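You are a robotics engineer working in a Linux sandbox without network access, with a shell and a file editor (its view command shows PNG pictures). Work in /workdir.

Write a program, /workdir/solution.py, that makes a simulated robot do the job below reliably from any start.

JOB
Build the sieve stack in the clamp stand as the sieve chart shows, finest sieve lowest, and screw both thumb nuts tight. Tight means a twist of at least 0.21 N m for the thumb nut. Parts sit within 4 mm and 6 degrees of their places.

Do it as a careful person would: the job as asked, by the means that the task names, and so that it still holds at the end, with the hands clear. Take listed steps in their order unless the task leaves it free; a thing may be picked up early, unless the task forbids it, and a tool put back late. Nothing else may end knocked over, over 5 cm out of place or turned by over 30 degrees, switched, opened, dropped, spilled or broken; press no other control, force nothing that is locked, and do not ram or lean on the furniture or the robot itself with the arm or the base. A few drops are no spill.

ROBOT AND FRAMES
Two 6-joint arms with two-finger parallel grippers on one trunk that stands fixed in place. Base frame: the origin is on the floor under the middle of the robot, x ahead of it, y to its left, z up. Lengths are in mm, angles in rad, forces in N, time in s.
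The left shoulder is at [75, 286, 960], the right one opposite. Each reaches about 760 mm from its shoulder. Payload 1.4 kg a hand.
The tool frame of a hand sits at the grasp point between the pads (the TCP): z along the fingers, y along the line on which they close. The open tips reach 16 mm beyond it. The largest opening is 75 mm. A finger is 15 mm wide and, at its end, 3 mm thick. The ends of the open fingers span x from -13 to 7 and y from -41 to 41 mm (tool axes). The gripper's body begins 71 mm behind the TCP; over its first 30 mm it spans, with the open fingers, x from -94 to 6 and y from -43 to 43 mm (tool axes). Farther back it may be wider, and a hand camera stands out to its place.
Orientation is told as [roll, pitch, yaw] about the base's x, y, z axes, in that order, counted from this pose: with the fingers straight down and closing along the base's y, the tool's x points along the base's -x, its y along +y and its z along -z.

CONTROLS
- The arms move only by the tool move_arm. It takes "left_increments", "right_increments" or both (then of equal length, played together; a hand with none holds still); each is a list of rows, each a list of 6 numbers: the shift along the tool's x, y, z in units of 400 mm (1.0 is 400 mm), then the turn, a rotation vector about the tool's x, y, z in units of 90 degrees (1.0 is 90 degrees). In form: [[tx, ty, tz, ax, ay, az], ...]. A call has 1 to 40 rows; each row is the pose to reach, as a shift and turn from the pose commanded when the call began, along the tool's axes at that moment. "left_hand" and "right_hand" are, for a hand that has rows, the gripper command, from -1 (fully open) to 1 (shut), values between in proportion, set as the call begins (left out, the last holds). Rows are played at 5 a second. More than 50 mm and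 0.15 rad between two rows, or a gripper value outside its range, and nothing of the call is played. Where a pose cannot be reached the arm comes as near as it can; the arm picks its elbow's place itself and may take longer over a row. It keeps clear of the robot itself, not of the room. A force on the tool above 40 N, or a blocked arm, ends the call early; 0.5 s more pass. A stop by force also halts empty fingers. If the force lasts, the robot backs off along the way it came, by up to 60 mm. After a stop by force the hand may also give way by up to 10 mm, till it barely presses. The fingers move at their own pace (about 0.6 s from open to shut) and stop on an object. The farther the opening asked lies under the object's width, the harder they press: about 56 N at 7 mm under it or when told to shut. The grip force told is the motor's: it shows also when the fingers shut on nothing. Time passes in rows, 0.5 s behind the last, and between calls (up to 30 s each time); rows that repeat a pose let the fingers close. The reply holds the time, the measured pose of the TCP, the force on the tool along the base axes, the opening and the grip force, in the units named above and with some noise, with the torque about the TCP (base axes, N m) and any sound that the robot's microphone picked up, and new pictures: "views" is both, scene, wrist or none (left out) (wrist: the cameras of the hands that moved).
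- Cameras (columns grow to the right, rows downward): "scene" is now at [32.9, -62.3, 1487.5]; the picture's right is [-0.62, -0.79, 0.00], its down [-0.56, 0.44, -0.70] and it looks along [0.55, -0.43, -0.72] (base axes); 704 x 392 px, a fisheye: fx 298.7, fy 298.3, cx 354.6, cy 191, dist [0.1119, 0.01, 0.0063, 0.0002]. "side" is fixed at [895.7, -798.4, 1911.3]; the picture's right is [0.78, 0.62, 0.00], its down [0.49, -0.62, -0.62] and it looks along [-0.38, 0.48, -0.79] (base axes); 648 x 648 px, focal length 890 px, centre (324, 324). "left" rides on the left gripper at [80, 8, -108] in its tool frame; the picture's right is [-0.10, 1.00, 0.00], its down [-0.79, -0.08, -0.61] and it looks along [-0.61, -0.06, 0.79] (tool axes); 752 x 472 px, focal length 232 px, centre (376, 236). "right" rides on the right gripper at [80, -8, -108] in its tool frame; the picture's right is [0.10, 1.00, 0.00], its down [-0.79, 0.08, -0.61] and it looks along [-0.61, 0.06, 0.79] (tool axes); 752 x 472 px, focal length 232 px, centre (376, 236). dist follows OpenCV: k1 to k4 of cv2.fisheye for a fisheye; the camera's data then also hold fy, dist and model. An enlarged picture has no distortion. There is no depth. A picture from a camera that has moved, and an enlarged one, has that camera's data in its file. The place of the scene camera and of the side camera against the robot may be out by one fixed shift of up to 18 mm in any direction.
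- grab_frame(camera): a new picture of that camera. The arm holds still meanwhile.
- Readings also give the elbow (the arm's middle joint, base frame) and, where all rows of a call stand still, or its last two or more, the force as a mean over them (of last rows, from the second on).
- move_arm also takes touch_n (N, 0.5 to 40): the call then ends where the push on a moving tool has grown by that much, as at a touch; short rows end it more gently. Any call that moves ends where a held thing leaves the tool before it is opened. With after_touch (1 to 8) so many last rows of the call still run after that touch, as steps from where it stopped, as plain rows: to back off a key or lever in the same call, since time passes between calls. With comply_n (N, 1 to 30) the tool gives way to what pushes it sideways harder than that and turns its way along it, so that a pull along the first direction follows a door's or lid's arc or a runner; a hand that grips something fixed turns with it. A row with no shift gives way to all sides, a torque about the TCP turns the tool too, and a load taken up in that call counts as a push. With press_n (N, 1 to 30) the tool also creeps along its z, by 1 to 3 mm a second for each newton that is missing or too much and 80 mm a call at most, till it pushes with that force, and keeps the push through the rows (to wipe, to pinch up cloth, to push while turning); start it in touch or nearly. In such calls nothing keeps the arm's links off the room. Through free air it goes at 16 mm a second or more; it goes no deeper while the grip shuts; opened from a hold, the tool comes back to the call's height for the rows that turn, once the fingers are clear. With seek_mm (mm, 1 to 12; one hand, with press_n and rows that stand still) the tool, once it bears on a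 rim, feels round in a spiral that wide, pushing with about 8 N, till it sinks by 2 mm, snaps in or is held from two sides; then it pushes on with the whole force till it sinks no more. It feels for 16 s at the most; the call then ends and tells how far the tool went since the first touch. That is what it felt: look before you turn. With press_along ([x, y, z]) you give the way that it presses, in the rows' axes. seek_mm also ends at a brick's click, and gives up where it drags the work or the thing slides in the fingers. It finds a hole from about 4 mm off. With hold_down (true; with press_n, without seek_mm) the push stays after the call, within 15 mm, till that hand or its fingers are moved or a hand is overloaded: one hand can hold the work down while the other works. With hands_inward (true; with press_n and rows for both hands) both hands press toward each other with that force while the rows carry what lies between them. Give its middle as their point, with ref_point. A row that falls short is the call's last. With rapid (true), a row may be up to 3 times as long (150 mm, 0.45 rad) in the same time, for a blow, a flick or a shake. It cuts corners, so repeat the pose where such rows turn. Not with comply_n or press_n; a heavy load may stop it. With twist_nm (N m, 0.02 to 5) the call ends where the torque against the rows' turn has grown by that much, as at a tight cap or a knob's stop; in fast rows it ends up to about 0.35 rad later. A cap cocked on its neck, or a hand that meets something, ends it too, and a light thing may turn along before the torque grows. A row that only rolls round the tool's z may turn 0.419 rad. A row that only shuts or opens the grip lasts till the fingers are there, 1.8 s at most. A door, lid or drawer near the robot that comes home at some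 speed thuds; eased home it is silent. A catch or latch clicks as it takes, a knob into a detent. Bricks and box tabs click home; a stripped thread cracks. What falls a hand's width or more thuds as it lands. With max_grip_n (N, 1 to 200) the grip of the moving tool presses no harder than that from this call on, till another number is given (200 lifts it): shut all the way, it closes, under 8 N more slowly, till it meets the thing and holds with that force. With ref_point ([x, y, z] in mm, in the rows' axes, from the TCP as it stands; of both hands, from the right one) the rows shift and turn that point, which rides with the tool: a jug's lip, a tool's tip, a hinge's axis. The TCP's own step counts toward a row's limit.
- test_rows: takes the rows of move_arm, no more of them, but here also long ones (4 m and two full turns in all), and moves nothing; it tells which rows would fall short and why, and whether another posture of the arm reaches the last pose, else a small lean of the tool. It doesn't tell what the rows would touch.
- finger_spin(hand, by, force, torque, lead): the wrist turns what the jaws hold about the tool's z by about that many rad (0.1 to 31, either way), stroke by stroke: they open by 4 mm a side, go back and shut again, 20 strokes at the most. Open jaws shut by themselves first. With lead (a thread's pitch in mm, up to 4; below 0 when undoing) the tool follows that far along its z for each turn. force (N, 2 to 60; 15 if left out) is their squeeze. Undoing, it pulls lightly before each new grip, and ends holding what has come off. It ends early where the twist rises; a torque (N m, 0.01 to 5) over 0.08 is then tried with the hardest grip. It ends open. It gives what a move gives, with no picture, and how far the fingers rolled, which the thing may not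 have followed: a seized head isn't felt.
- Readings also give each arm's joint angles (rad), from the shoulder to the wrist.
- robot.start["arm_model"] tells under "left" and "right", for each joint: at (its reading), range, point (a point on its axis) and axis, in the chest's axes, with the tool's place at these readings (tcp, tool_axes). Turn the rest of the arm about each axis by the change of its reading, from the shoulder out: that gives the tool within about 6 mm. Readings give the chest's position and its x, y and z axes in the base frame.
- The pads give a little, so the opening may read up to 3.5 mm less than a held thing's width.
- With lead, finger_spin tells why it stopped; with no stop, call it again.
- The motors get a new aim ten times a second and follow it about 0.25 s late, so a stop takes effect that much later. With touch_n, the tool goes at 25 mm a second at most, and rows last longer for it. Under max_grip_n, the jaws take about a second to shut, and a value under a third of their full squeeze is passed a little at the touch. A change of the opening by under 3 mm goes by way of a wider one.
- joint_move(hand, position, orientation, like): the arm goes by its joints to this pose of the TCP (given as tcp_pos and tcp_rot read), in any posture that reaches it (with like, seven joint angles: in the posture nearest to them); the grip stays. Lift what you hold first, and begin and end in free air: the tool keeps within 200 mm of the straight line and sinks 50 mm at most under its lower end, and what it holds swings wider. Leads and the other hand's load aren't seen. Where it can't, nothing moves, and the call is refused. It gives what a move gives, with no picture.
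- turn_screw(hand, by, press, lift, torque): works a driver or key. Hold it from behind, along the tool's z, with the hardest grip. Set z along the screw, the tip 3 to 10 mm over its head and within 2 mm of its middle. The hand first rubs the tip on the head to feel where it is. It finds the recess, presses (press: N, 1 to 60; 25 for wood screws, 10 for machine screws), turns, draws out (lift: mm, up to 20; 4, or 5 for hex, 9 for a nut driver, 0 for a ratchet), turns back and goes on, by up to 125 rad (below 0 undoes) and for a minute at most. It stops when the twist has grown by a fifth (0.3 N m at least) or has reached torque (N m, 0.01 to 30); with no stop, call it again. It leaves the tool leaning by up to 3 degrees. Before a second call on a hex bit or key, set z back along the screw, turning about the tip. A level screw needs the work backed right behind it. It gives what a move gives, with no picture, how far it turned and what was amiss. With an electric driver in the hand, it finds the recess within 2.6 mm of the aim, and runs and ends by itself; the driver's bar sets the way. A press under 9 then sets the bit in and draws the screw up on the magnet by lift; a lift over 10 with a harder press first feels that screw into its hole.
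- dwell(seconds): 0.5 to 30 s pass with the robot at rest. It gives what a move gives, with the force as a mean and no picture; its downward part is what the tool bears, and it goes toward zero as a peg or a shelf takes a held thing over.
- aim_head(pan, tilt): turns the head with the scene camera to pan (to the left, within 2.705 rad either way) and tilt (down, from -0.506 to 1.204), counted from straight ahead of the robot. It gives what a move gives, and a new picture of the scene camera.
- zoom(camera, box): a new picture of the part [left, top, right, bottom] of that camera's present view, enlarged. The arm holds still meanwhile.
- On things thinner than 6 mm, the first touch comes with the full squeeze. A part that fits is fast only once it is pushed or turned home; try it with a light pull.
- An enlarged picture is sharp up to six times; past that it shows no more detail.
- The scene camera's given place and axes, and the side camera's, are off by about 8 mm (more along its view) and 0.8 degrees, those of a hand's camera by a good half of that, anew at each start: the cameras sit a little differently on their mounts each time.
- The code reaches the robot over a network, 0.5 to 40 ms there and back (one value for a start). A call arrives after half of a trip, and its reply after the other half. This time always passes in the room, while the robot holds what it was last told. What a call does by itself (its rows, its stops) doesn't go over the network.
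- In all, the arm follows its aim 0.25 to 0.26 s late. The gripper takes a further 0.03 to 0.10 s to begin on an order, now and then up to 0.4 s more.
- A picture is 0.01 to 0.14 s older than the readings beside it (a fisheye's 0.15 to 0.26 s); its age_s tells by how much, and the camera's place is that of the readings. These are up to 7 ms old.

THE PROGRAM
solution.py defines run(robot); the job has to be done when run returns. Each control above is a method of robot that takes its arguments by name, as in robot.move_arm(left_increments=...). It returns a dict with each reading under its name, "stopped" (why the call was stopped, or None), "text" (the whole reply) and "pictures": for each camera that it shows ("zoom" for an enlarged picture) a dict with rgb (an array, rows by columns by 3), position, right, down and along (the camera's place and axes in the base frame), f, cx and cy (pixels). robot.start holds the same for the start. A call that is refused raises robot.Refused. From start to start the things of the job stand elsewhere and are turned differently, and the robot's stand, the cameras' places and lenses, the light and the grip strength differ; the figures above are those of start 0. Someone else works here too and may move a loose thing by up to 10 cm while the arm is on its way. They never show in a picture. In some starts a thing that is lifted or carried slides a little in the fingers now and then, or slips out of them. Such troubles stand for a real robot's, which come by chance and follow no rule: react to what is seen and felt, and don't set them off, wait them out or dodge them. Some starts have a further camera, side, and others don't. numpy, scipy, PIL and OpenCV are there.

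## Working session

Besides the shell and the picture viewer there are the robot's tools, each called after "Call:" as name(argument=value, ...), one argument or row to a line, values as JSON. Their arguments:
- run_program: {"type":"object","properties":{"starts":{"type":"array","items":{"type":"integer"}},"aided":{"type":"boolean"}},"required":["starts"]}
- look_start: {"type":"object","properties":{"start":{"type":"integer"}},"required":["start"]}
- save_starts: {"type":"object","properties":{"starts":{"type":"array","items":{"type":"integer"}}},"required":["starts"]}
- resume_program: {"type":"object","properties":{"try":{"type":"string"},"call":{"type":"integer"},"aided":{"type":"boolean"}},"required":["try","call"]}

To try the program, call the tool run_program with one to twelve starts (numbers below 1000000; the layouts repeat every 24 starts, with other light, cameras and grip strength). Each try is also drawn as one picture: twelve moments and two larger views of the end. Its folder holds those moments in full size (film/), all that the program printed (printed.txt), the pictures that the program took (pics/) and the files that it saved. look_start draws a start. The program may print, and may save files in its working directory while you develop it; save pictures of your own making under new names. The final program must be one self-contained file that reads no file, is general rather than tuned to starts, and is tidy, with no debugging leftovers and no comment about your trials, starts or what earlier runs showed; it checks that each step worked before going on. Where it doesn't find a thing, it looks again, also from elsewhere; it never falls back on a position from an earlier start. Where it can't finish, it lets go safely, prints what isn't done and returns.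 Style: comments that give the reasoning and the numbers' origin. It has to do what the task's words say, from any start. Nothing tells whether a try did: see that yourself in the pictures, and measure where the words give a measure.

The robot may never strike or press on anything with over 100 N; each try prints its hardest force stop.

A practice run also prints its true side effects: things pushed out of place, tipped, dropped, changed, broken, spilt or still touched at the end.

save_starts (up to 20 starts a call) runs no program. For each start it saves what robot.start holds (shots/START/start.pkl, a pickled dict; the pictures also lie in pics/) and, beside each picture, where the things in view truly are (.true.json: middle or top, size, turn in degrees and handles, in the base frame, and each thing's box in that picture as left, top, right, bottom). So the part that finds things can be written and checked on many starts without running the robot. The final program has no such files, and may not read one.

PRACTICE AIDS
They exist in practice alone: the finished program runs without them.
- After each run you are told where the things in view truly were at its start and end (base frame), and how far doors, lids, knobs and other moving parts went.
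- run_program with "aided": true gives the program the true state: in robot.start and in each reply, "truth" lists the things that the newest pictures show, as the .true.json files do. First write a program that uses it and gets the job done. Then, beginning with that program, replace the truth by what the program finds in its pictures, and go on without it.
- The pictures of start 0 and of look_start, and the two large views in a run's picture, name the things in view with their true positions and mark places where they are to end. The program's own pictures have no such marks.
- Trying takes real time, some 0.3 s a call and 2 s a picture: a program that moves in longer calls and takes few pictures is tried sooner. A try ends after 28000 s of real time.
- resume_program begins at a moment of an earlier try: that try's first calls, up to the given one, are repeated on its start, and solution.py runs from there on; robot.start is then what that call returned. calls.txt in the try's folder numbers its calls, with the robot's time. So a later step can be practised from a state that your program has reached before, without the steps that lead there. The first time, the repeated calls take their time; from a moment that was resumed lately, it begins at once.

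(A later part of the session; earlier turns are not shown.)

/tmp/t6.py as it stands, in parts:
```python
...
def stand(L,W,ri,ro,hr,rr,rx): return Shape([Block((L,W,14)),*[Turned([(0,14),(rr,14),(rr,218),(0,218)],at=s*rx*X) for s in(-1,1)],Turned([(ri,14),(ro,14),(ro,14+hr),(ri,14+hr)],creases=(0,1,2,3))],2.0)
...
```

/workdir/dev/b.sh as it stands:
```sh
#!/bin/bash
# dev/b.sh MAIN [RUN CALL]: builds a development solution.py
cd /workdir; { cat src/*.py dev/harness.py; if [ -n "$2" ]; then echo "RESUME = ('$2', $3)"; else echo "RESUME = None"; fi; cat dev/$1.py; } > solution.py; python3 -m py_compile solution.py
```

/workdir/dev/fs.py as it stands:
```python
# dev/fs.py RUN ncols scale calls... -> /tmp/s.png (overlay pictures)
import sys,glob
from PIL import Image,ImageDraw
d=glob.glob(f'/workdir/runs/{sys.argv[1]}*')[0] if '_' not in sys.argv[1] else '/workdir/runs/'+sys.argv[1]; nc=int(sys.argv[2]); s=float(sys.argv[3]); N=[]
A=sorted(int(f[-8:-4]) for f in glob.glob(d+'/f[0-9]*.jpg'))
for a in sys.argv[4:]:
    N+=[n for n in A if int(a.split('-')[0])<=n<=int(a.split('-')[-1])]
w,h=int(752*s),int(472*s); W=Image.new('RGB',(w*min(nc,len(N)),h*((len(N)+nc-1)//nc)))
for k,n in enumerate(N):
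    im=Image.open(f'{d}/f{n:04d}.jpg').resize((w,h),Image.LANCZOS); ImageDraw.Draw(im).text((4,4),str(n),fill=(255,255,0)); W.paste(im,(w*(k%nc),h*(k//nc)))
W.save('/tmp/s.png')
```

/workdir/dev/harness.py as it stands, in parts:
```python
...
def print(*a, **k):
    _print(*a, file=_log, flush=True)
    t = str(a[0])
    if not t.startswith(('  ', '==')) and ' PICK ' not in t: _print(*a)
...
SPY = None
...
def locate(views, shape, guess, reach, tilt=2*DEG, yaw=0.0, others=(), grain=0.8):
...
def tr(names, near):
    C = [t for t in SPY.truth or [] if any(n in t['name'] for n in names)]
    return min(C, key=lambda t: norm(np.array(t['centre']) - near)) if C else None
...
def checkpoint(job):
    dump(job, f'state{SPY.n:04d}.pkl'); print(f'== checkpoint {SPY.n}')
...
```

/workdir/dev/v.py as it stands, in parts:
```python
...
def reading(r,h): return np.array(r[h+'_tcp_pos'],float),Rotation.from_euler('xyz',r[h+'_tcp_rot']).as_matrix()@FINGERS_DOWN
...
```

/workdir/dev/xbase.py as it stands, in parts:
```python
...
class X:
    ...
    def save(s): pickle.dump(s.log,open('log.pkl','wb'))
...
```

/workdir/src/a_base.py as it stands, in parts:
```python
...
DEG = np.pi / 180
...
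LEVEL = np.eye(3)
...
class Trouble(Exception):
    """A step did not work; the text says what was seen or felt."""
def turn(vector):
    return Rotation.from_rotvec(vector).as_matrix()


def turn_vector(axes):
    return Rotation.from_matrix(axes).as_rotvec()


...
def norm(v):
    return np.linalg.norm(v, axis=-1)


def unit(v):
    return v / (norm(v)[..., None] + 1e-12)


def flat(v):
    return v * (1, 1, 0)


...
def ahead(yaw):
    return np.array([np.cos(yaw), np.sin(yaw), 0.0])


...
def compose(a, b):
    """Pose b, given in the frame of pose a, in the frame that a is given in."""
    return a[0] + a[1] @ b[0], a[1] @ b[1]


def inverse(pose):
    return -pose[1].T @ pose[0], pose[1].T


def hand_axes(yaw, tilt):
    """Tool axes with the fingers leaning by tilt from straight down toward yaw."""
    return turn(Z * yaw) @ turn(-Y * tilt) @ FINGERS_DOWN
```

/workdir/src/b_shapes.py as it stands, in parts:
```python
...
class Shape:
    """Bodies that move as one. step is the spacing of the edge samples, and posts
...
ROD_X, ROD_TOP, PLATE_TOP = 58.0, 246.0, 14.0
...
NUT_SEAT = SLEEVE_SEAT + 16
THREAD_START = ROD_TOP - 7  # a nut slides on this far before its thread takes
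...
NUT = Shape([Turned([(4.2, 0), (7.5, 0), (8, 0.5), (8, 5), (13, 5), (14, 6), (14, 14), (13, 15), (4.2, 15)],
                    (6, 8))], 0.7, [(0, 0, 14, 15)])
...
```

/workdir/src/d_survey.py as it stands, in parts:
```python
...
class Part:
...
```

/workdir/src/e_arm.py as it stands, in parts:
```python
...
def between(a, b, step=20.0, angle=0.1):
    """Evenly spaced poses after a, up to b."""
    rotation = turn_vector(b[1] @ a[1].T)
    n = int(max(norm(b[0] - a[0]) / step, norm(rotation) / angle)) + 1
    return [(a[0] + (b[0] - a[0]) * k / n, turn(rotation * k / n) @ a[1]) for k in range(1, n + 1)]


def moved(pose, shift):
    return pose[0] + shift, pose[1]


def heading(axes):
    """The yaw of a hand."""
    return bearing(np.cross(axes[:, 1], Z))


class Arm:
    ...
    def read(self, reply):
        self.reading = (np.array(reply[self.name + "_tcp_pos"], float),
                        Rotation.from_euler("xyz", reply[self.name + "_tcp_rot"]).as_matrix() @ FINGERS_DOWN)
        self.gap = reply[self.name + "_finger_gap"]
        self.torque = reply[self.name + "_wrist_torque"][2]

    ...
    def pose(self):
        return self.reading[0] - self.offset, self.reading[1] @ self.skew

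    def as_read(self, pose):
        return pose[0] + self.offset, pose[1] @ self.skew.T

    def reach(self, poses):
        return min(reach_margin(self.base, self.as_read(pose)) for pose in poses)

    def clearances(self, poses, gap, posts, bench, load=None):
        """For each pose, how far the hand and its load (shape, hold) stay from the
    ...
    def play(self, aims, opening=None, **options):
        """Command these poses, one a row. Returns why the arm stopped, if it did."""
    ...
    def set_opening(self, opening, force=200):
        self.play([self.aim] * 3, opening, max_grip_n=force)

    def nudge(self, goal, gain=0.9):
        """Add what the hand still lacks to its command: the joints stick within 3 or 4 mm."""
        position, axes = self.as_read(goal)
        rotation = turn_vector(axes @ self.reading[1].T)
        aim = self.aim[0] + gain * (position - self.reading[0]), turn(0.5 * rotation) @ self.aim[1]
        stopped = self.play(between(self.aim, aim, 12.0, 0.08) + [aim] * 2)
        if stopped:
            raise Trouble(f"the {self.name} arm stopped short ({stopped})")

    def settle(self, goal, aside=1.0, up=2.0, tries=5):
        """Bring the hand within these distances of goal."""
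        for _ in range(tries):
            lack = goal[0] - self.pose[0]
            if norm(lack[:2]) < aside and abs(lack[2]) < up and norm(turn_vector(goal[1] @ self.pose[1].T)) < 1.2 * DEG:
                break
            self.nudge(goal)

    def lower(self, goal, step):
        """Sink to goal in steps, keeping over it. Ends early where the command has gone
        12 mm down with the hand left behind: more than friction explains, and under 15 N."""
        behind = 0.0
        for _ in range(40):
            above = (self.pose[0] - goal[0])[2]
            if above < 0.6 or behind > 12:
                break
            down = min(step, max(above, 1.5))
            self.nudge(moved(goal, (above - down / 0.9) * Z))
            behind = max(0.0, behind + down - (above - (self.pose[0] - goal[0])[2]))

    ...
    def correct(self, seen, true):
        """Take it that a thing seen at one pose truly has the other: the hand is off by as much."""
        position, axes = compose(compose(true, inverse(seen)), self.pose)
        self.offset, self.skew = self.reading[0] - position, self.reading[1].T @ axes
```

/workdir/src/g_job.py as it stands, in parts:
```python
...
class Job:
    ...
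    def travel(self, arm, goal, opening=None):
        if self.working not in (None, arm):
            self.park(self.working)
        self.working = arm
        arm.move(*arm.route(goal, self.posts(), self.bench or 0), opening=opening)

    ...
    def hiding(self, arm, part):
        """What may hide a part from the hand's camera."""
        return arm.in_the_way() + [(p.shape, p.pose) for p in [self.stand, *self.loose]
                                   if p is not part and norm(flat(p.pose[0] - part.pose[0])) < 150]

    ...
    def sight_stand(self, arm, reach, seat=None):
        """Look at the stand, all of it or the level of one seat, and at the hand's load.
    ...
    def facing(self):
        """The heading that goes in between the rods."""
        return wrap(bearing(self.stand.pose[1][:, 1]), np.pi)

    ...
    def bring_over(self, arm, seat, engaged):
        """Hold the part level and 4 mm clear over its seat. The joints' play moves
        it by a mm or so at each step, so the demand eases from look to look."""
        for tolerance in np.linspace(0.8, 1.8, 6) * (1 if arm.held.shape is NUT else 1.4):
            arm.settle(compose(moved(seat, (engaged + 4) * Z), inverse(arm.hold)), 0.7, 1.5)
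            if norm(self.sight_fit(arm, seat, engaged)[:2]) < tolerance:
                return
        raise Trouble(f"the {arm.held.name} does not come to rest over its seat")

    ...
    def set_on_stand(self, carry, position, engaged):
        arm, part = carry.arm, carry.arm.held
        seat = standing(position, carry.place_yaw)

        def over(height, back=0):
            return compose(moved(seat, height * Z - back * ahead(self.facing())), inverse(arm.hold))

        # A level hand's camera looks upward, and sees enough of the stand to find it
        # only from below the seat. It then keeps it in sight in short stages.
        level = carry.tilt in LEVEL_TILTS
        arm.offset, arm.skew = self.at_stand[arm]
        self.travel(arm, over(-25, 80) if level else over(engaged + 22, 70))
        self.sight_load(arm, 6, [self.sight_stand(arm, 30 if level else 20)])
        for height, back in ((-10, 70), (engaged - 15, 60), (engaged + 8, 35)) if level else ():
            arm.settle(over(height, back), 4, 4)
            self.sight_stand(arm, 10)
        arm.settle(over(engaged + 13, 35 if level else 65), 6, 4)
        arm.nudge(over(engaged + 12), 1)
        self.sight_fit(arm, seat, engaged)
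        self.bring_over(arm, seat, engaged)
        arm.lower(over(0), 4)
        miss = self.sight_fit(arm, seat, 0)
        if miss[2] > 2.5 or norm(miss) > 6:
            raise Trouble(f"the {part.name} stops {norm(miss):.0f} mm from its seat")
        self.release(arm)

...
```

```bash
cd /workdir && python3 - <<'EOF'
p='src/e_arm.py'; s=open(p).read()
a=s.index("    def nudge(self"); b=s.index("    def settle(self")
s=s[:a]+'''    def nudge(self, goal):
        """Add what the hand still lacks to its command. The joints stick and then
        jump within 3 or 4 mm, so only 70 % of the last 5 mm is asked for."""
        position, axes = self.as_read(goal)
        lack, rotation = position - self.reading[0], turn_vector(axes @ self.reading[1].T)
        aim = (self.aim[0] + lack - 0.3 * min(norm(lack), 5) * unit(lack),
               turn(rotation - 0.75 * min(norm(rotation), DEG) * unit(rotation)) @ self.aim[1])
        stopped = self.play(between(self.aim, aim, 12.0, 0.08) + [aim])
        if stopped:
            raise Trouble(f"the {self.name} arm stopped short ({stopped})")

'''+s[b:]
s=s.replace('''            down = min(step, max(above, 1.5))
            self.nudge(moved(goal, (above - down / 0.9) * Z))
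            behind = max(0.0, behind + down - (above - (self.pose[0] - goal[0])[2]))''','''            lead = (self.reading[0] - self.aim[0])[2]
            self.nudge(moved(goal, (above - np.clip(above, 2.5, step)) * Z))
            behind = max(0.0, behind + (self.reading[0] - self.aim[0])[2] - lead)''')
open(p,'w').write(s)
p='src/g_job.py'; s=open(p).read()
import re
s=re.sub(r"(arm\.nudge\(.*), 1\)\n",r"\1)\n",s).replace("arm.lower(over(0), 4)","arm.lower(over(0), 6)").replace("inverse(arm.hold)), 0.7, 1.5)","inverse(arm.hold)), 0.8, 2)")
open(p,'w').write(s)
EOF
cat > dev/m3.py <<'EOF'
def nut_grip(nut, yaw, tilt): return nut.pose[0] + 10 * Z - 3 * ahead(yaw), hand_axes(yaw, tilt)
def plan_swing(job, nut):
    posts = job.posts(nut); posts = posts[(norm(posts[:, :2] - nut.pose[0][:2]) > 5)]
    best = []
    for arm, tilt in itertools.product(job.arms, np.arange(66, 91, 6) * DEG):
        yaws = job.facing() + np.arange(100, -101, -5) * DEG
        poses = [nut_grip(nut, y, tilt) for y in yaws]
        good = (arm.clearances(poses, 46, posts, job.bench) > 9) & np.array([arm.reach([p]) > 12 for p in poses])
        for ok, run in itertools.groupby(zip(good, yaws), lambda g: g[0]):
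            run = [y for _, y in run]
            if ok: best.append((len(run) - 0.01 * tilt, arm.name, tilt, run[0], run[-1]))
    print([(b[1][0], round(b[2] / DEG), round(b[3] / DEG), round(b[4] / DEG)) for b in best])
    _, name, tilt, a, b = max(best)
    return job.arms[name == 'right'], tilt, a, b
def tru(nut):
    t = tr(['nut'], nut.pose[0]); s = tr(['clamp stand'], nut.pose[0])
    return f"nut {t and (t['centre'], t['yaw'], t.get('tilt'))} stand {s and (s['centre'][:2], s['yaw'], s.get('tilt'))}"
def sight_nut(job, arm, nut, reach):
    view = job.sight_stand(arm, reach, moved(nut.pose, -15 * Z))
    fit = locate([view], NUT, nut.pose, 2.5, 0.5 * DEG, 0, job.hiding(arm, nut), 0.4)
    d = fit.pose[0] - nut.pose[0]; nut.pose = moved(nut.pose, d * Z); arm.correct(moved(nut.pose, flat(d) / 2), nut.pose)
    return (nut.pose[0] - job.stand.pose[0])[2] - NUT_SEAT
def main(job):
    sh = job.stand.shape; B = sh.bodies[-2:]; job.stand.shape = Shape(sh.bodies[:-2], sh.step, sh.posts[:-2])
    nuts = [Part('nut', NUT, compose(job.stand.pose, (x * X + THREAD_START * Z, LEVEL))) for x in (-ROD_X, ROD_X)]; job.loose += nuts
    plan_swing(job, nuts[1]); nut = nuts[0]
    arm, tilt, a, b = plan_swing(job, nut); b = max(b, a - 150 * DEG)
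    yaws = np.linspace(a - 8 * DEG, b, 6)
    job.travel(arm, moved(nut_grip(nut, a, tilt), -70 * ahead(a)), 46); job.sight_stand(arm, 25)
    arm.settle(moved(nut_grip(nut, a, tilt), -35 * ahead(a)), 2, 3); sight_nut(job, arm, nut, 8)
    arm.settle(nut_grip(nut, a, tilt), 1, 2); print(tr(['nut'], nut.pose[0]))
    aims = [arm.aim]; prev = nut_grip(nut, a, tilt)
    def lack(y): return nut_grip(nut, y, tilt)[0] - arm.pose[0]
    def through(A, angle, **k): return arm.play([p for u, v in itertools.pairwise([arm.aim, *A]) for p in between(u, v, 12, angle)] + A[-1:], **k)
    for y in yaws:
        g = nut_grip(nut, y, tilt); aim = aims[-1][0] + g[0] - prev[0], g[1] @ prev[1].T @ aims[-1][1]; prev = g
        through([aim], .08); h = sight_nut(job, arm, nut, 10); aims.append(moved(aim, lack(y)))
        print(SPY.n, 'dry', round(y / DEG), lack(y), round(h, 1))
    through(aims[::-1], .14)
    for k, y in enumerate(yaws, 1):
        through([aims[k]], .08); h = sight_nut(job, arm, nut, 10); aims[k] = moved(aims[k], .6 * lack(y))
        print(SPY.n, 'dry2', round(y / DEG), lack(y), round(h, 1))
        if k == 1: first = arm.offset, arm.skew
    last = arm.offset, arm.skew
    job.x = dict(aims=aims, yaws=yaws, tilt=tilt, first=first, last=last, arm=arm, nut=nut)
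    for n in range(16):
        through(aims[::-1], .14); through(aims[1:2], .08); arm.offset, arm.skew = first
        h = sight_nut(job, arm, nut, 10); first = arm.offset, arm.skew; e = lack(yaws[0])
        aims[:] = [moved(p, .6 * e) for p in aims]
        print(SPY.n, 'start', e, 'h', round(h, 1), tru(nut))
        if h < 1.0: break
        arm.play([aims[1]] * 5, 0, max_grip_n=8)
        st = through(aims[2:], .08, twist_nm=0.15); T = SPY.last[arm.name + '_wrist_torque']; gap = arm.gap
        arm.set_opening(46)
        if n % 3 == 0:
            arm.offset, arm.skew = last; h = sight_nut(job, arm, nut, 10); last = arm.offset, arm.skew; e = lack(yaws[-1])
            print(SPY.n, 'end  ', e, 'h', round(h, 1), T, gap, tru(nut))
    job.x.update(first=first, last=last); checkpoint(job)
EOF
dev/b.sh m3 020_start0 592
```

```text
(no output)
```

Call:
resume_program(
  try="020_start0",
  call=592,
  aided=true,
)

```text
start 0: the program ran to its end; ended at 797 s after 0 calls; force stops 0; side effects: none; picture: runs/022_start0/film.png
truly, at the start (base frame, mm): sieve pan middle [571.0, 13.0, 790.0], turned -97.0 degrees; test sieve middle [424.0, 1.0, 790.0], turned -14.0 degrees; test sieve middle [468.0, -374.0, 790.0], turned -65.0 degrees; test sieve middle [527.0, 103.0, 790.0], turned -38.0 degrees; test sieve middle [457.0, -93.0, 790.0], turned -123.0 degrees; test sieve middle [560.0, -290.0, 790.0], turned -87.0 degrees; test sieve middle [417.0, 94.0, 790.0], turned -76.0 degrees; sieve lid middle [449.0, -494.0, 786.0], turned 25.0 degrees; clamp bar middle [396.0, -223.0, 781.0], turned -85.0 degrees; spacer sleeve middle [403.0, -387.0, 783.0], turned -10.0 degrees; spacer sleeve middle [494.0, -4.0, 783.0], turned -66.0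 degrees; thumb nut middle [491.0, -290.0, 782.0], turned -104.0 degrees; thumb nut middle [598.0, -370.0, 782.0], turned -17.0 degrees; clamp stand middle [565.0, -140.0, 898.0], turned -90.0 degrees
truly, at the end (base frame, mm): sieve pan middle [566.0, -140.0, 804.0], turned -122.0 degrees; test sieve middle [566.0, -140.0, 828.0], turned -44.0 degrees; test sieve middle [566.0, -140.0, 852.0], turned -45.0 degrees; test sieve middle [567.0, -140.0, 876.0], turned -72.0 degrees; test sieve middle [567.0, -140.0, 900.0], turned -151.0 degrees; test sieve middle [568.0, -140.0, 924.0], turned -78.0 degrees; test sieve middle [567.0, -140.0, 948.0], turned -103.0 degrees; sieve lid middle [568.0, -140.0, 968.0], turned 71.0 degrees; clamp bar middle [564.0, -140.0, 985.0], turned 90.0 degrees; spacer sleeve middle [565.0, -198.0, 999.0], turned 19.0 degrees; spacer sleeve middle [565.0, -83.0, 999.0], turned -79.0 degrees; thumb nut middle [565.0, -198.0, 1021.0], turned -92.0 degrees; thumb nut middle [565.0, -82.0, 1021.0], turned 13.0 degrees; clamp stand middle [565.0, -140.0, 898.0], turned -90.0 degrees; sieve chart middle [695.0, -256.0, 803.0], turned -89.0 degrees; low spot switch middle [830.0, -199.0, 840.0], turned to 18.0 degrees (shut -18.0, open 18.0)
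truly, parts that move: low spot switch turns from -18 (shut) to 18 (open) degrees: 18 at the start, 18 to 18 on the way, 18 at the end; light bar switch turns from -18 (shut) to 18 (open) degrees: 18 at the start, 18 to 18 on the way, 18 at the end
[('l', 66, 4, -81), ('l', 72, 9, -91), ('l', 78, 14, -96), ('l', 84, 24, -101), ('l', 90, 24, -101), ('r', 66, 74, -36), ('r', 72, 69, -41), ('r', 78, 69, -41), ('r', 84, 54, -41), ('r', 90, 54, -41)]
[('l', 72, -31, -66), ('l', 78, -16, -71), ('l', 84, -11, -56), ('l', 90, -6, -56), ('r', 66, 74, -56), ('r', 72, 79, -56), ('r', 78, 79, -56), ('r', 84, 74, -51), ('r', 90, 69, -51)]
Traceback (most recent call last):
  File "solution.py", line 1286, in run
    main(load(f'/workdir/runs/{RESUME[0]}/state{RESUME[1]:04d}.pkl') if RESUME else None)
    ~~~~^^^^^^^^^^^^^^^^^^^^^^^^^^^^^^^^^^^^^^^^^^^^^^^^^^^^^^^^^^^^^^^^^^^^^^^^^^^^^^^^^
  File "solution.py", line 1318, in main
    job.travel(arm, moved(nut_grip(nut, a, tilt), -70 * ahead(a)), 46); job.sight_stand(arm, 25)
    ~~~~~~~~~~^^^^^^^^^^^^^^^^^^^^^^^^^^^^^^^^^^^^^^^^^^^^^^^^^^^^^^^^
  File "solution.py", line 962, in travel
    arm.move(*arm.route(goal, self.posts(), self.bench or 0), opening=opening)
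              ~~~~~~~~~^^^^^^^^^^^^^^^^^^^^^^^^^^^^^^^^^^^^^
  File "solution.py", line 800, in route
    raise Trouble(f"the {self.name} arm has no free way")
<run_path>.Trouble: the right arm has no free way

calls 592 t 0
```

```bash
cd /workdir && python3 - <<'EOF'
p='dev/m3.py'; s=open(p).read()
a=s.index("    job.travel(arm, moved"); b=s.index("    aims = [arm.aim]")
s=s[:a]+'''    m = a - 45 * DEG
    job.travel(arm, moved(nut_grip(nut, m, tilt), -70 * ahead(m)), 46); job.sight_stand(arm, 25)
    arm.settle(moved(nut_grip(nut, m, tilt), -35 * ahead(m)), 2, 3); sight_nut(job, arm, nut, 8)
    arm.settle(nut_grip(nut, a - 25 * DEG, tilt), 2, 3); sight_nut(job, arm, nut, 10)
    arm.settle(nut_grip(nut, a, tilt), 1, 2); print(tr(['nut'], nut.pose[0]))
'''+s[b:]
open(p,'w').write(s)
EOF
dev/b.sh m3 020_start0 592
```

```text
(no output)
```

Call:
resume_program(
  try="020_start0",
  call=592,
  aided=true,
)

```text
start 0: the program ran to its end; ended at 1154 s after 137 calls; force stops 0; side effects: none; picture: runs/023_start0/film.png
truly, at the start (base frame, mm): sieve pan middle [571.0, 13.0, 790.0], turned -97.0 degrees; test sieve middle [424.0, 1.0, 790.0], turned -14.0 degrees; test sieve middle [468.0, -374.0, 790.0], turned -65.0 degrees; test sieve middle [527.0, 103.0, 790.0], turned -38.0 degrees; test sieve middle [457.0, -93.0, 790.0], turned -123.0 degrees; test sieve middle [560.0, -290.0, 790.0], turned -87.0 degrees; test sieve middle [417.0, 94.0, 790.0], turned -76.0 degrees; sieve lid middle [449.0, -494.0, 786.0], turned 25.0 degrees; clamp bar middle [396.0, -223.0, 781.0], turned -85.0 degrees; spacer sleeve middle [403.0, -387.0, 783.0], turned -10.0 degrees; spacer sleeve middle [494.0, -4.0, 783.0], turned -66.0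 degrees; thumb nut middle [491.0, -290.0, 782.0], turned -104.0 degrees; thumb nut middle [598.0, -370.0, 782.0], turned -17.0 degrees; clamp stand middle [565.0, -140.0, 898.0], turned -90.0 degrees
truly, at the end (base frame, mm): sieve pan middle [570.0, -145.0, 804.0], turned -117.0 degrees; test sieve middle [570.0, -146.0, 828.0], turned -39.0 degrees; test sieve middle [570.0, -145.0, 852.0], turned -39.0 degrees; test sieve middle [571.0, -145.0, 876.0], turned -67.0 degrees; test sieve middle [571.0, -145.0, 900.0], turned -146.0 degrees; test sieve middle [572.0, -145.0, 924.0], turned -72.0 degrees; test sieve middle [571.0, -145.0, 948.0], turned -97.0 degrees; sieve lid middle [572.0, -145.0, 968.0], turned 76.0 degrees; clamp bar middle [569.0, -145.0, 985.0], turned 95.0 degrees; spacer sleeve middle [574.0, -203.0, 999.0], turned 18.0 degrees; spacer sleeve middle [564.0, -88.0, 999.0], turned -73.0 degrees; thumb nut middle [575.0, -203.0, 1015.0], turned -68.0 degrees; thumb nut middle [564.0, -88.0, 1021.0], turned 18.0 degrees; clamp stand middle [569.0, -145.0, 898.0], turned -85.0 degrees; sieve chart middle [695.0, -256.0, 803.0], turned -89.0 degrees; low spot switch middle [830.0, -199.0, 840.0], turned to 18.0 degrees (shut -18.0, open 18.0)
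truly, parts that move: low spot switch turns from -18 (shut) to 18 (open) degrees: 18 at the start, 18 to 18 on the way, 18 at the end; light bar switch turns from -18 (shut) to 18 (open) degrees: 18 at the start, 18 to 18 on the way, 18 at the end
-0.3 -0.   0.2] h 7.1 nut ([565.0, -198.0, 1021.0], -90.0, 0) stand ([565.0, -140.0], -90.0, 0)
634 end   [ 0.9  0.1 -0.6] h 6.9 [0.0, 0.08, 0.08] 27.3 nut ([565.0, -198.0, 1021.0], 142.0, 0) stand ([565.0, -140.0], -90.0, 0)
637 start [-0.6 -0.3 -0.3] h 6.7 nut ([565.0, -198.0, 1021.0], 151.0, 0) stand ([565.0, -140.0], -90.0, 0)
643 start [ 0.1 -0.   0.7] h 6.3 nut ([565.0, -198.0, 1021.0], 36.0, 0) stand ([565.0, -140.0], -90.0, 0)
649 start [-0.8  0.4 -0.6] h 5.9 nut ([565.0, -198.0, 1020.0], -74.0, 0) stand ([565.0, -140.0], -90.0, 0)
653 end   [ 1.7  0.1 -3.7] h 5.7 [0.01, 0.02, 0.06] 26.9 nut ([568.0, -199.0, 1020.0], 170.0, 0) stand ([566.0, -141.0], -88.0, 0)
656 start [ 4.3 -2.1 -0.7] h 5.6 nut ([568.0, -199.0, 1020.0], -176.0, 0) stand ([566.0, -141.0], -88.0, 0)
662 start [ 1.   0.5 -0.7] h 5.2 nut ([568.0, -199.0, 1020.0], 73.0, 0) stand ([566.0, -142.0], -88.0, 0)
668 start [ 0.7  0.3 -0.2] h 4.8 nut ([568.0, -200.0, 1019.0], -46.0, 0) stand ([566.0, -142.0], -88.0, 0)
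672 end   [-0.8  1.6 -2.4] h 4.4 [0.04, 0.0, 0.04] 26.9 nut ([570.0, -202.0, 1019.0], -160.0, 0) stand ([567.0, -144.0], -87.0, 0)
675 start [ 1.4 -2.8 -1.2] h 4.5 nut ([570.0, -202.0, 1019.0], -148.0, 0) stand ([567.0, -144.0], -87.0, 0)
681 start [ 5.6 -2.5 -1. ] h 4.1 nut ([575.0, -203.0, 1018.0], 94.0, 0) stand ([570.0, -145.0], -85.0, 0)
687 start [ 1.9 -0.9 -0.2] h 3.7 nut ([575.0, -203.0, 1018.0], -24.0, 0) stand ([570.0, -145.0], -85.0, 0)
691 end   [ 0.4 -0.1 -1.7] h 3.0 [-0.02, 0.09, 0.03] 27.5 nut ([575.0, -203.0, 1018.0], -150.0, 0) stand ([570.0, -145.0], -85.0, 0)
694 start [1.4 0.2 0.1] h 3.2 nut ([575.0, -203.0, 1018.0], -145.0, 0) stand ([570.0, -145.0], -85.0, 0)
700 start [ 0.4 -0.1 -0.7] h 2.8 nut ([575.0, -203.0, 1017.0], 109.0, 0) stand ([570.0, -145.0], -85.0, 0)
706 start [ 0.2 -0.3 -0.2] h 2.6 nut ([575.0, -203.0, 1017.0], 6.0, 0) stand ([569.0, -145.0], -85.0, 0)
710 end   [-0.4 -0.1 -0.2] h 1.9 [0.06, 0.04, 0.02] 27.5 nut ([575.0, -203.0, 1016.0], -121.0, 0) stand ([569.0, -145.0], -85.0, 0)
713 start [-0.1  0.6 -0.6] h 2.0 nut ([575.0, -203.0, 1016.0], -96.0, 0) stand ([569.0, -145.0], -85.0, 0)
719 start [-1.  -0.2 -0. ] h 1.8 nut ([575.0, -203.0, 1016.0], 151.0, 0) stand ([569.0, -145.0], -85.0, 0)
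725 start [ 0.3 -0.  -1.3] h 1.3 nut ([575.0, -203.0, 1016.0], 51.0, 0) stand ([569.0, -145.0], -85.0, 0)
729 end   [-1.3  1.5 -3. ] h 1.0 [0.0, 0.1, 0.06] 27.2 nut ([575.0, -203.0, 1015.0], -68.0, 0) stand ([569.0, -145.0], -85.0, 0)
calls 729 t 1153.6
```

```bash
cd /workdir; head -16 runs/023_start0/printed.txt | tail -14 | cut -c1-420; grep -E " (ASM|NUT) " runs/023_start0/log.txt | sed -n '5,16p' | cut -c1-100; python3 dev/fs.py 023 4 0.46 600-618 725 729
```

```text
{'name': 'thumb nut', 'centre': [565.0, -198.0, 1021.0], 'size': [28.0, 28.0, 15.0], 'yaw': -92.0, 'tilt': 0, 'foot_top_z': [1014.0, 1029.0]}
604 dry 71 [1.6 1.5 4.9] 7.1
606 dry 45 [0.3 0.  1.9] 7.0
608 dry 20 [ 1.2 -1.5  1. ] 6.9
610 dry -5 [-0.  -0.4 -8.4] 7.2
612 dry -31 [-1.8 -0.9  0.3] 7.2
614 dry -56 [-1.2 -0.4  2.6] 7.4
617 dry2 71 [0.2 0.2 0.4] 7.1
619 dry2 45 [ 0.2 -0.1 -0.4] 7.0
621 dry2 20 [-1.8  1.2 -1.2] 6.9
623 dry2 -5 [1.8 0.9 4.2] 7.0
625 dry2 -31 [-0.9  0.3 -0.8] 7.2
627 dry2 -56 [-0.9 -0.7 -0.4] 7.3
630 start [-0.3 -0.   0.2] h 7.1 nut ([565.0, -198.0, 1021.0], -90.0, 0) stand ([565.0, -140.0], -90.0, 0)
  600 NUT r2.5 s0.81 d [0.8 0.4 0.2] a [ 0.  0. -0.] 0.1s
  604 ASM r10 s0.63 d [-1.4  1.8  1.1] a [-0.2  0.2  0. ] 0.7s
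  604 NUT r2.5 s0.85 d [0.4 0.3 0. ] a [ 0.  0. -0.] 0.1s
  606 ASM r10 s0.62 d [ 0.9 -0.3 -0.1] a [ 0.2 -0.2  0. ] 1.2s
  606 NUT r2.5 s0.77 d [ 0.8  0.5 -0.1] a [ 0.  0. -0.] 0.1s
  608 ASM r10 s0.63 d [ 0.7 -0.4  0.5] a [0.3 0.2 0. ] 1.2s
  608 NUT r2.5 s0.82 d [ 0.5  0.2 -0.1] a [ 0. -0.  0.] 0.1s
  610 ASM r10 s0.60 d [ 0.7  0.  -0.7] a [0.4 0.5 0.6] 1.4s
  610 NUT r2.5 s0.71 d [-0.7  0.1  0.3] a [-0. -0. -0.] 0.1s
  612 ASM r10 s0.59 d [-0.9 -0.3 -0.1] a [ 0.1  0.1 -0.4] 0.6s
  612 NUT r2.5 s0.81 d [ 0.3  0.  -0.1] a [-0. -0.  0.] 0.1s
  614 ASM r10 s0.59 d [-1.3 -1.2  0.3] a [-0.2  0.2 -0.3] 0.8s
```

View /tmp/s.png

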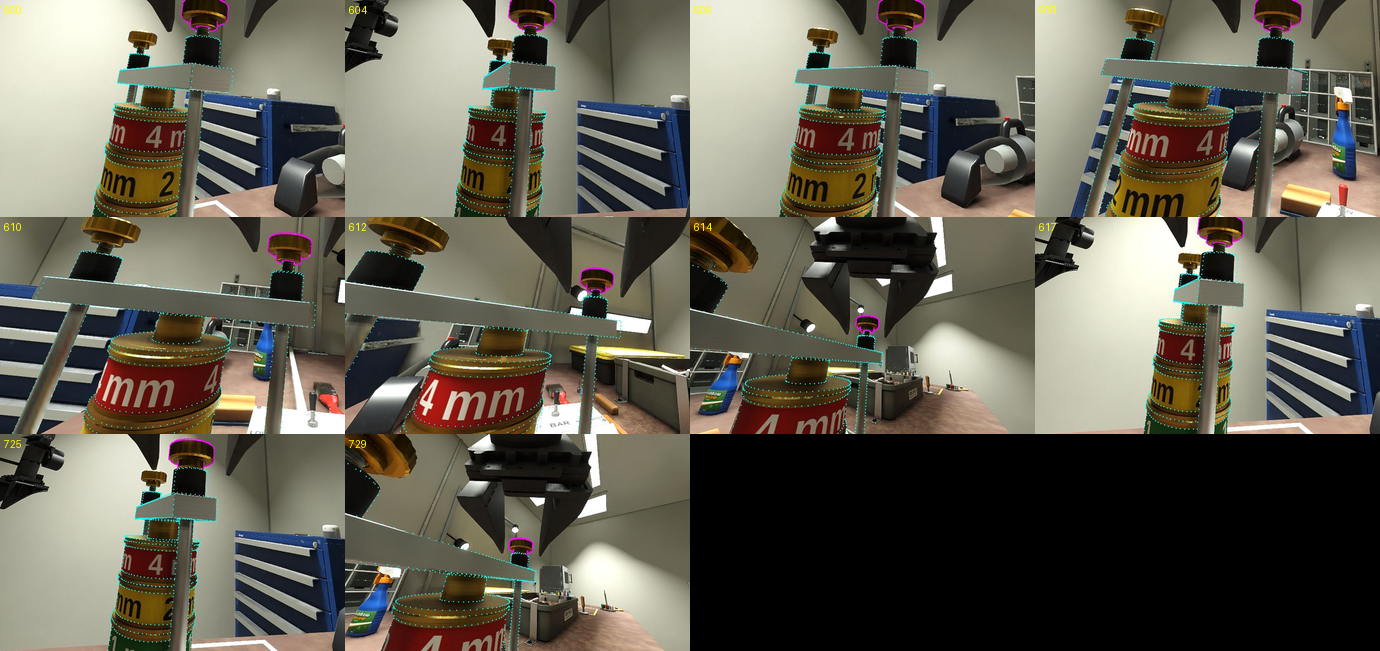

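```bash
cd /workdir && python3 - <<'EOF'
s=open('dev/m3.py').read(); s=s[:s.index("def main")]
s=s.replace("moved(nut.pose, -15 * Z))","nut.pose)")
s+='''def main(job):
    x = job.x; aims, yaws, tilt, first, arm, nut = (x[k] for k in ('aims', 'yaws', 'tilt', 'first', 'arm', 'nut'))
    def lack(y): return nut_grip(nut, y, tilt)[0] - arm.pose[0]
    def path(A, angle): return [p for u, v in itertools.pairwise([arm.aim, *A]) for p in between(u, v, 12, angle)]
    def through(A, angle, **k): return arm.play(path(A, angle) + A[-1:], **k)
    def T(): return SPY.last[arm.name + '_wrist_torque'], SPY.last[arm.name + '_force'], arm.gap, SPY.last[arm.name + '_grasp_force']
    for force in (4, 4, 4, 4, 8, 14, 25):
        through(aims[::-1] if force < 9 else aims[:1], .14); through(aims[1:2], .08); arm.offset, arm.skew = first
        h = sight_nut(job, arm, nut, 14); first = arm.offset, arm.skew; e = lack(yaws[0])
        aims[:] = [moved(p, .6 * e) for p in aims]
        print(SPY.n, 'start', force, e, 'h', round(h, 2), tru(nut))
        arm.play([aims[1]] * 2); arm.play([aims[1]], 0, max_grip_n=force); print(' closed', SPY.t, T())
        if force == 4:
            st = through([moved(p, -k * Z) for k, p in enumerate(aims[2:], 1)], .08); print(' end', T())
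        else:
            P = path(aims[2:4], .05)
            for k in range(0, len(P) - 3, 3):
                arm.play(P[k:k + 3] + [P[k + 2]] * 2); t = T(); SPY.grab_frame(camera='right'); print(f' {heading(arm.reading[1]) / DEG:.1f}', t, tru(nut))
        arm.set_opening(46)
    SPY.grab_frame(camera='right'); print(tru(nut)); print(SPY.last['text'][-700:])
'''
open('dev/m4.py','w').write(s)
EOF
dev/b.sh m4 023_start0 729
```

```text
(no output)
```

Call:
resume_program(
  try="023_start0",
  call=729,
  aided=true,
)

```text
start 0: the program ran to its end; ended at 1286 s after 77 calls; force stops 0; side effects: none; picture: runs/024_start0/film.png
truly, at the start (base frame, mm): sieve pan middle [571.0, 13.0, 790.0], turned -97.0 degrees; test sieve middle [424.0, 1.0, 790.0], turned -14.0 degrees; test sieve middle [468.0, -374.0, 790.0], turned -65.0 degrees; test sieve middle [527.0, 103.0, 790.0], turned -38.0 degrees; test sieve middle [457.0, -93.0, 790.0], turned -123.0 degrees; test sieve middle [560.0, -290.0, 790.0], turned -87.0 degrees; test sieve middle [417.0, 94.0, 790.0], turned -76.0 degrees; sieve lid middle [449.0, -494.0, 786.0], turned 25.0 degrees; clamp bar middle [396.0, -223.0, 781.0], turned -85.0 degrees; spacer sleeve middle [403.0, -387.0, 783.0], turned -10.0 degrees; spacer sleeve middle [494.0, -4.0, 783.0], turned -66.0 degrees; thumb nut middle [491.0, -290.0, 782.0], turned -104.0 degrees; thumb nut middle [598.0, -370.0, 782.0], turned -17.0 degrees; clamp stand middle [565.0, -140.0, 898.0], turned -90.0 degrees
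truly, at the end (base frame, mm): sieve pan middle [570.0, -145.0, 804.0], turned -117.0 degrees; test sieve middle [570.0, -145.0, 828.0], turned -40.0 degrees; test sieve middle [571.0, -145.0, 852.0], turned -40.0 degrees; test sieve middle [571.0, -145.0, 876.0], turned -68.0 degrees; test sieve middle [572.0, -145.0, 900.0], turned -146.0 degrees; test sieve middle [572.0, -145.0, 924.0], turned -73.0 degrees; test sieve middle [572.0, -145.0, 948.0], turned -98.0 degrees; sieve lid middle [573.0, -145.0, 968.0], turned 76.0 degrees; clamp bar middle [570.0, -146.0, 985.0], turned 95.0 degrees; spacer sleeve middle [575.0, -203.0, 998.0], turned 18.0 degrees; spacer sleeve middle [564.0, -88.0, 1001.0], turned -71.0 degrees; thumb nut middle [574.0, -203.0, 1013.0], turned 135.0 degrees; thumb nut middle [564.0, -88.0, 1021.0], turned 18.0 degrees; clamp stand middle [569.0, -145.0, 898.0], turned -85.0 degrees; sieve chart middle [695.0, -256.0, 803.0], turned -89.0 degrees; low spot switch middle [830.0, -199.0, 840.0], turned to 18.0 degrees (shut -18.0, open 18.0)
truly, parts that move: low spot switch turns from -18 (shut) to 18 (open) degrees: 18 at the start, 18 to 18 on the way, 18 at the end; light bar switch turns from -18 (shut) to 18 (open) degrees: 18 at the start, 18 to 18 on the way, 18 at the end
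0, -145.0], -85.0, 0)
776 start 14 [-0.1  0.  -1. ] h 0.02 nut ([574.0, -203.0, 1014.0], -155.0, 0) stand ([569.0, -145.0], -85.0, 0)
 closed 1260.1 ([0.05, -0.14, 0.06], [-4.9, 1.2, -0.2], 26.6, 16.6)
 63.4 ([-0.06, 0.02, 0.05], [3.8, -1.1, 0.4], 26.6, 16.2) nut ([574.0, -203.0, 1014.0], -162.0, 0) stand ([569.0, -145.0], -85.0, 0)
 55.0 ([-0.12, 0.03, 0.04], [4.0, -0.9, -0.3], 26.6, 16.1) nut ([574.0, -203.0, 1014.0], -171.0, 0) stand ([569.0, -145.0], -85.0, 0)
 46.5 ([-0.04, 0.09, 0.07], [4.9, -0.1, -0.6], 26.6, 16.6) nut ([574.0, -203.0, 1014.0], -179.0, 0) stand ([569.0, -145.0], -85.0, 0)
 37.9 ([-0.06, 0.11, 0.02], [4.1, 0.7, 0.7], 26.6, 16.1) nut ([574.0, -203.0, 1014.0], 173.0, 0) stand ([569.0, -145.0], -85.0, 0)
 29.9 ([0.0, -0.02, 0.08], [3.9, 0.6, -1.1], 26.6, 15.8) nut ([574.0, -203.0, 1014.0], 165.0, 0) stand ([569.0, -145.0], -85.0, 0)
792 start 25 [ 0.  -0.  -0.2] h 0.01 nut ([574.0, -203.0, 1014.0], 175.0, 0) stand ([569.0, -145.0], -85.0, 0)
 closed 1277.4 ([0.1, -0.17, 0.05], [-4.8, 1.0, -0.1], 26.6, 22.2)
 63.9 ([-0.1, -0.08, 0.05], [2.7, -1.0, 0.2], 26.6, 21.3) nut ([574.0, -203.0, 1014.0], 168.0, 0) stand ([569.0, -145.0], -85.0, 0)
 55.0 ([-0.06, 0.06, 0.02], [4.1, -0.6, 0.4], 26.6, 21.7) nut ([574.0, -203.0, 1014.0], 159.0, 0) stand ([569.0, -145.0], -85.0, 0)
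 46.7 ([-0.09, -0.02, 0.05], [2.7, 0.0, 0.0], 26.6, 21.1) nut ([574.0, -203.0, 1014.0], 151.0, 0) stand ([569.0, -145.0], -85.0, 0)
 38.4 ([0.04, -0.13, 0.06], [2.0, -0.6, -1.1], 26.6, 21.5) nut ([574.0, -203.0, 1014.0], 143.0, 0) stand ([569.0, -145.0], -85.0, 0)
 30.0 ([-0.07, -0.11, 0.07], [1.2, -1.3, -0.6], 26.6, 21.9) nut ([574.0, -203.0, 1013.0], 135.0, 0) stand ([569.0, -145.0], -85.0, 0)
nut ([574.0, -203.0, 1013.0], 135.0, 0) stand ([569.0, -145.0], -85.0, 0)
orque: [0.0, -0.01, 0.02]
left_finger_gap: 75.1
left_grasp_force: 0.1
left_joint angles: [-0.909, -0.19, 0.0, 1.916, 1.384, 1.588, -0.033]
left_elbow: [45.6, 278.3, 1219.1]
right_tcp_pos: [573.9, -204.5, 1014.8]
right_tcp_rot: [0.049, -1.245, 0.468]
right_force: [2.4, -0.2, 0.2]
right_mean force: [1.97, -0.27, 0.1]
right_wrist_torque: [0.0, 0.05, 0.07]
right_finger_gap: 45.9
right_grasp_force: 0.0
right_joint angles: [0.061, 0.239, 0.0, 1.897, -0.204, 1.136, -0.141]
right_elbow: [140.8, -293.3, 1215.1]
right joints allow a turn about the tool's z of: [2.094, -1.92]
chest position: [0.0, 0.1, 960.0]
chest axes: [[1.0, 0.0, 0.0], [0.0, 1.0, 0.0], [0.0, 0.0, 1.0]]
head pan, tilt: [-0.12, 0.949]
calls 806 t 1286.4
```

```bash
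cd /workdir; head -22 runs/024_start0/printed.txt | cut -c1-170; ls runs/024_start0/pics | tail -4; python3 - <<'EOF'
import glob
from PIL import Image
d='/workdir/runs/024_start0'
F=sorted(glob.glob(d+'/f0*.jpg')); G=sorted(glob.glob(d+'/pics/*.png'))[-1]
W=Image.new('RGB',(1504,944))
for k,f in enumerate([F[0],F[3],F[-1]]): W.paste(Image.open(f),(752*(k%2),472*(k//2)))
W.paste(Image.open(G).rotate(180).crop((200,130,500,318)).resize((752,472),Image.BICUBIC),(752,472)); W.save('/tmp/s.png')
EOF
```

```text
732 start 4 [ 0.7  0.2 -0.9] h 1.0 nut ([575.0, -203.0, 1015.0], -60.0, 0) stand ([569.0, -146.0], -85.0, 0)
 closed 1165.4 ([-0.04, -0.04, 0.01], [2.5, -1.6, 0.8], 27.1, 7.0)
 end ([-0.02, 0.12, 0.07], [-1.8, -3.2, -0.6], 27.1, 6.7)
739 start 4 [-0.4  0.7  0.1] h 0.59 nut ([575.0, -203.0, 1015.0], -178.0, 0) stand ([569.0, -146.0], -84.0, 0)
 closed 1184.6 ([0.04, -0.09, 0.07], [1.5, -1.0, 0.6], 27.6, 7.2)
 end ([0.0, 0.06, 0.05], [-1.9, -3.9, -0.2], 27.3, 6.5)
746 start 4 [-0.3 -0.6 -0.8] h 0.19 nut ([575.0, -203.0, 1015.0], 86.0, 0) stand ([569.0, -146.0], -84.0, 0)
 closed 1204.6 ([0.01, -0.08, 0.01], [-5.7, 1.0, 0.1], 27.1, 3.8)
 end ([-0.04, 0.09, 0.05], [-0.9, -3.6, 1.4], 27.5, 5.3)
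753 start 4 [ 0.  -0.1 -1.1] h 0.07 nut ([574.0, -203.0, 1014.0], -24.0, 0) stand ([569.0, -145.0], -85.0, 0)
 closed 1223.9 ([-0.04, -0.13, -0.02], [-5.5, 1.7, 1.5], 27.7, 6.7)
 end ([0.01, 0.04, 0.09], [-2.9, -2.9, 1.3], 27.8, 7.1)
760 start 8 [-0.9 -0.3 -0. ] h 0.07 nut ([574.0, -203.0, 1014.0], -129.0, 0) stand ([569.0, -145.0], -85.0, 0)
 closed 1243.1 ([-0.01, -0.1, 0.01], [-1.5, -0.4, -0.3], 27.3, 6.9)
 63.6 ([0.03, 0.0, 0.03], [4.4, -0.4, -0.4], 27.3, 6.4) nut ([574.0, -203.0, 1014.0], -136.0, 0) stand ([569.0, -145.0], -85.0, 0)
 55.3 ([-0.01, 0.0, 0.02], [4.3, 0.6, -0.7], 27.2, 5.4) nut ([574.0, -203.0, 1014.0], -142.0, 0) stand ([569.0, -145.0], -85.0, 0)
 46.5 ([-0.05, -0.03, 0.06], [4.9, -0.4, -0.6], 27.1, 5.1) nut ([574.0, -203.0, 1014.0], -148.0, 0) stand ([569.0, -145.0], -85.0, 0)
 38.2 ([-0.03, 0.04, 0.08], [5.2, 0.7, -0.7], 27.1, 4.9) nut ([574.0, -203.0, 1014.0], -156.0, 0) stand ([569.0, -145.0], -85.0, 0)
 29.9 ([-0.08, -0.01, 0.04], [2.8, 0.1, 0.0], 27.1, 4.6) nut ([574.0, -203.0, 1014.0], -164.0, 0) stand ([569.0, -145.0], -85.0, 0)
776 start 14 [-0.1  0.  -1. ] h 0.02 nut ([574.0, -203.0, 1014.0], -155.0, 0) stand ([569.0, -145.0], -85.0, 0)
 closed 1260.1 ([0.05, -0.14, 0.06], [-4.9, 1.2, -0.2], 26.6, 16.6)
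 63.4 ([-0.06, 0.02, 0.05], [3.8, -1.1, 0.4], 26.6, 16.2) nut ([574.0, -203.0, 1014.0], -162.0, 0) stand ([569.0, -145.0], -85.0, 0)
869_right.json
869_right.png
871_right.json
871_right.png
```

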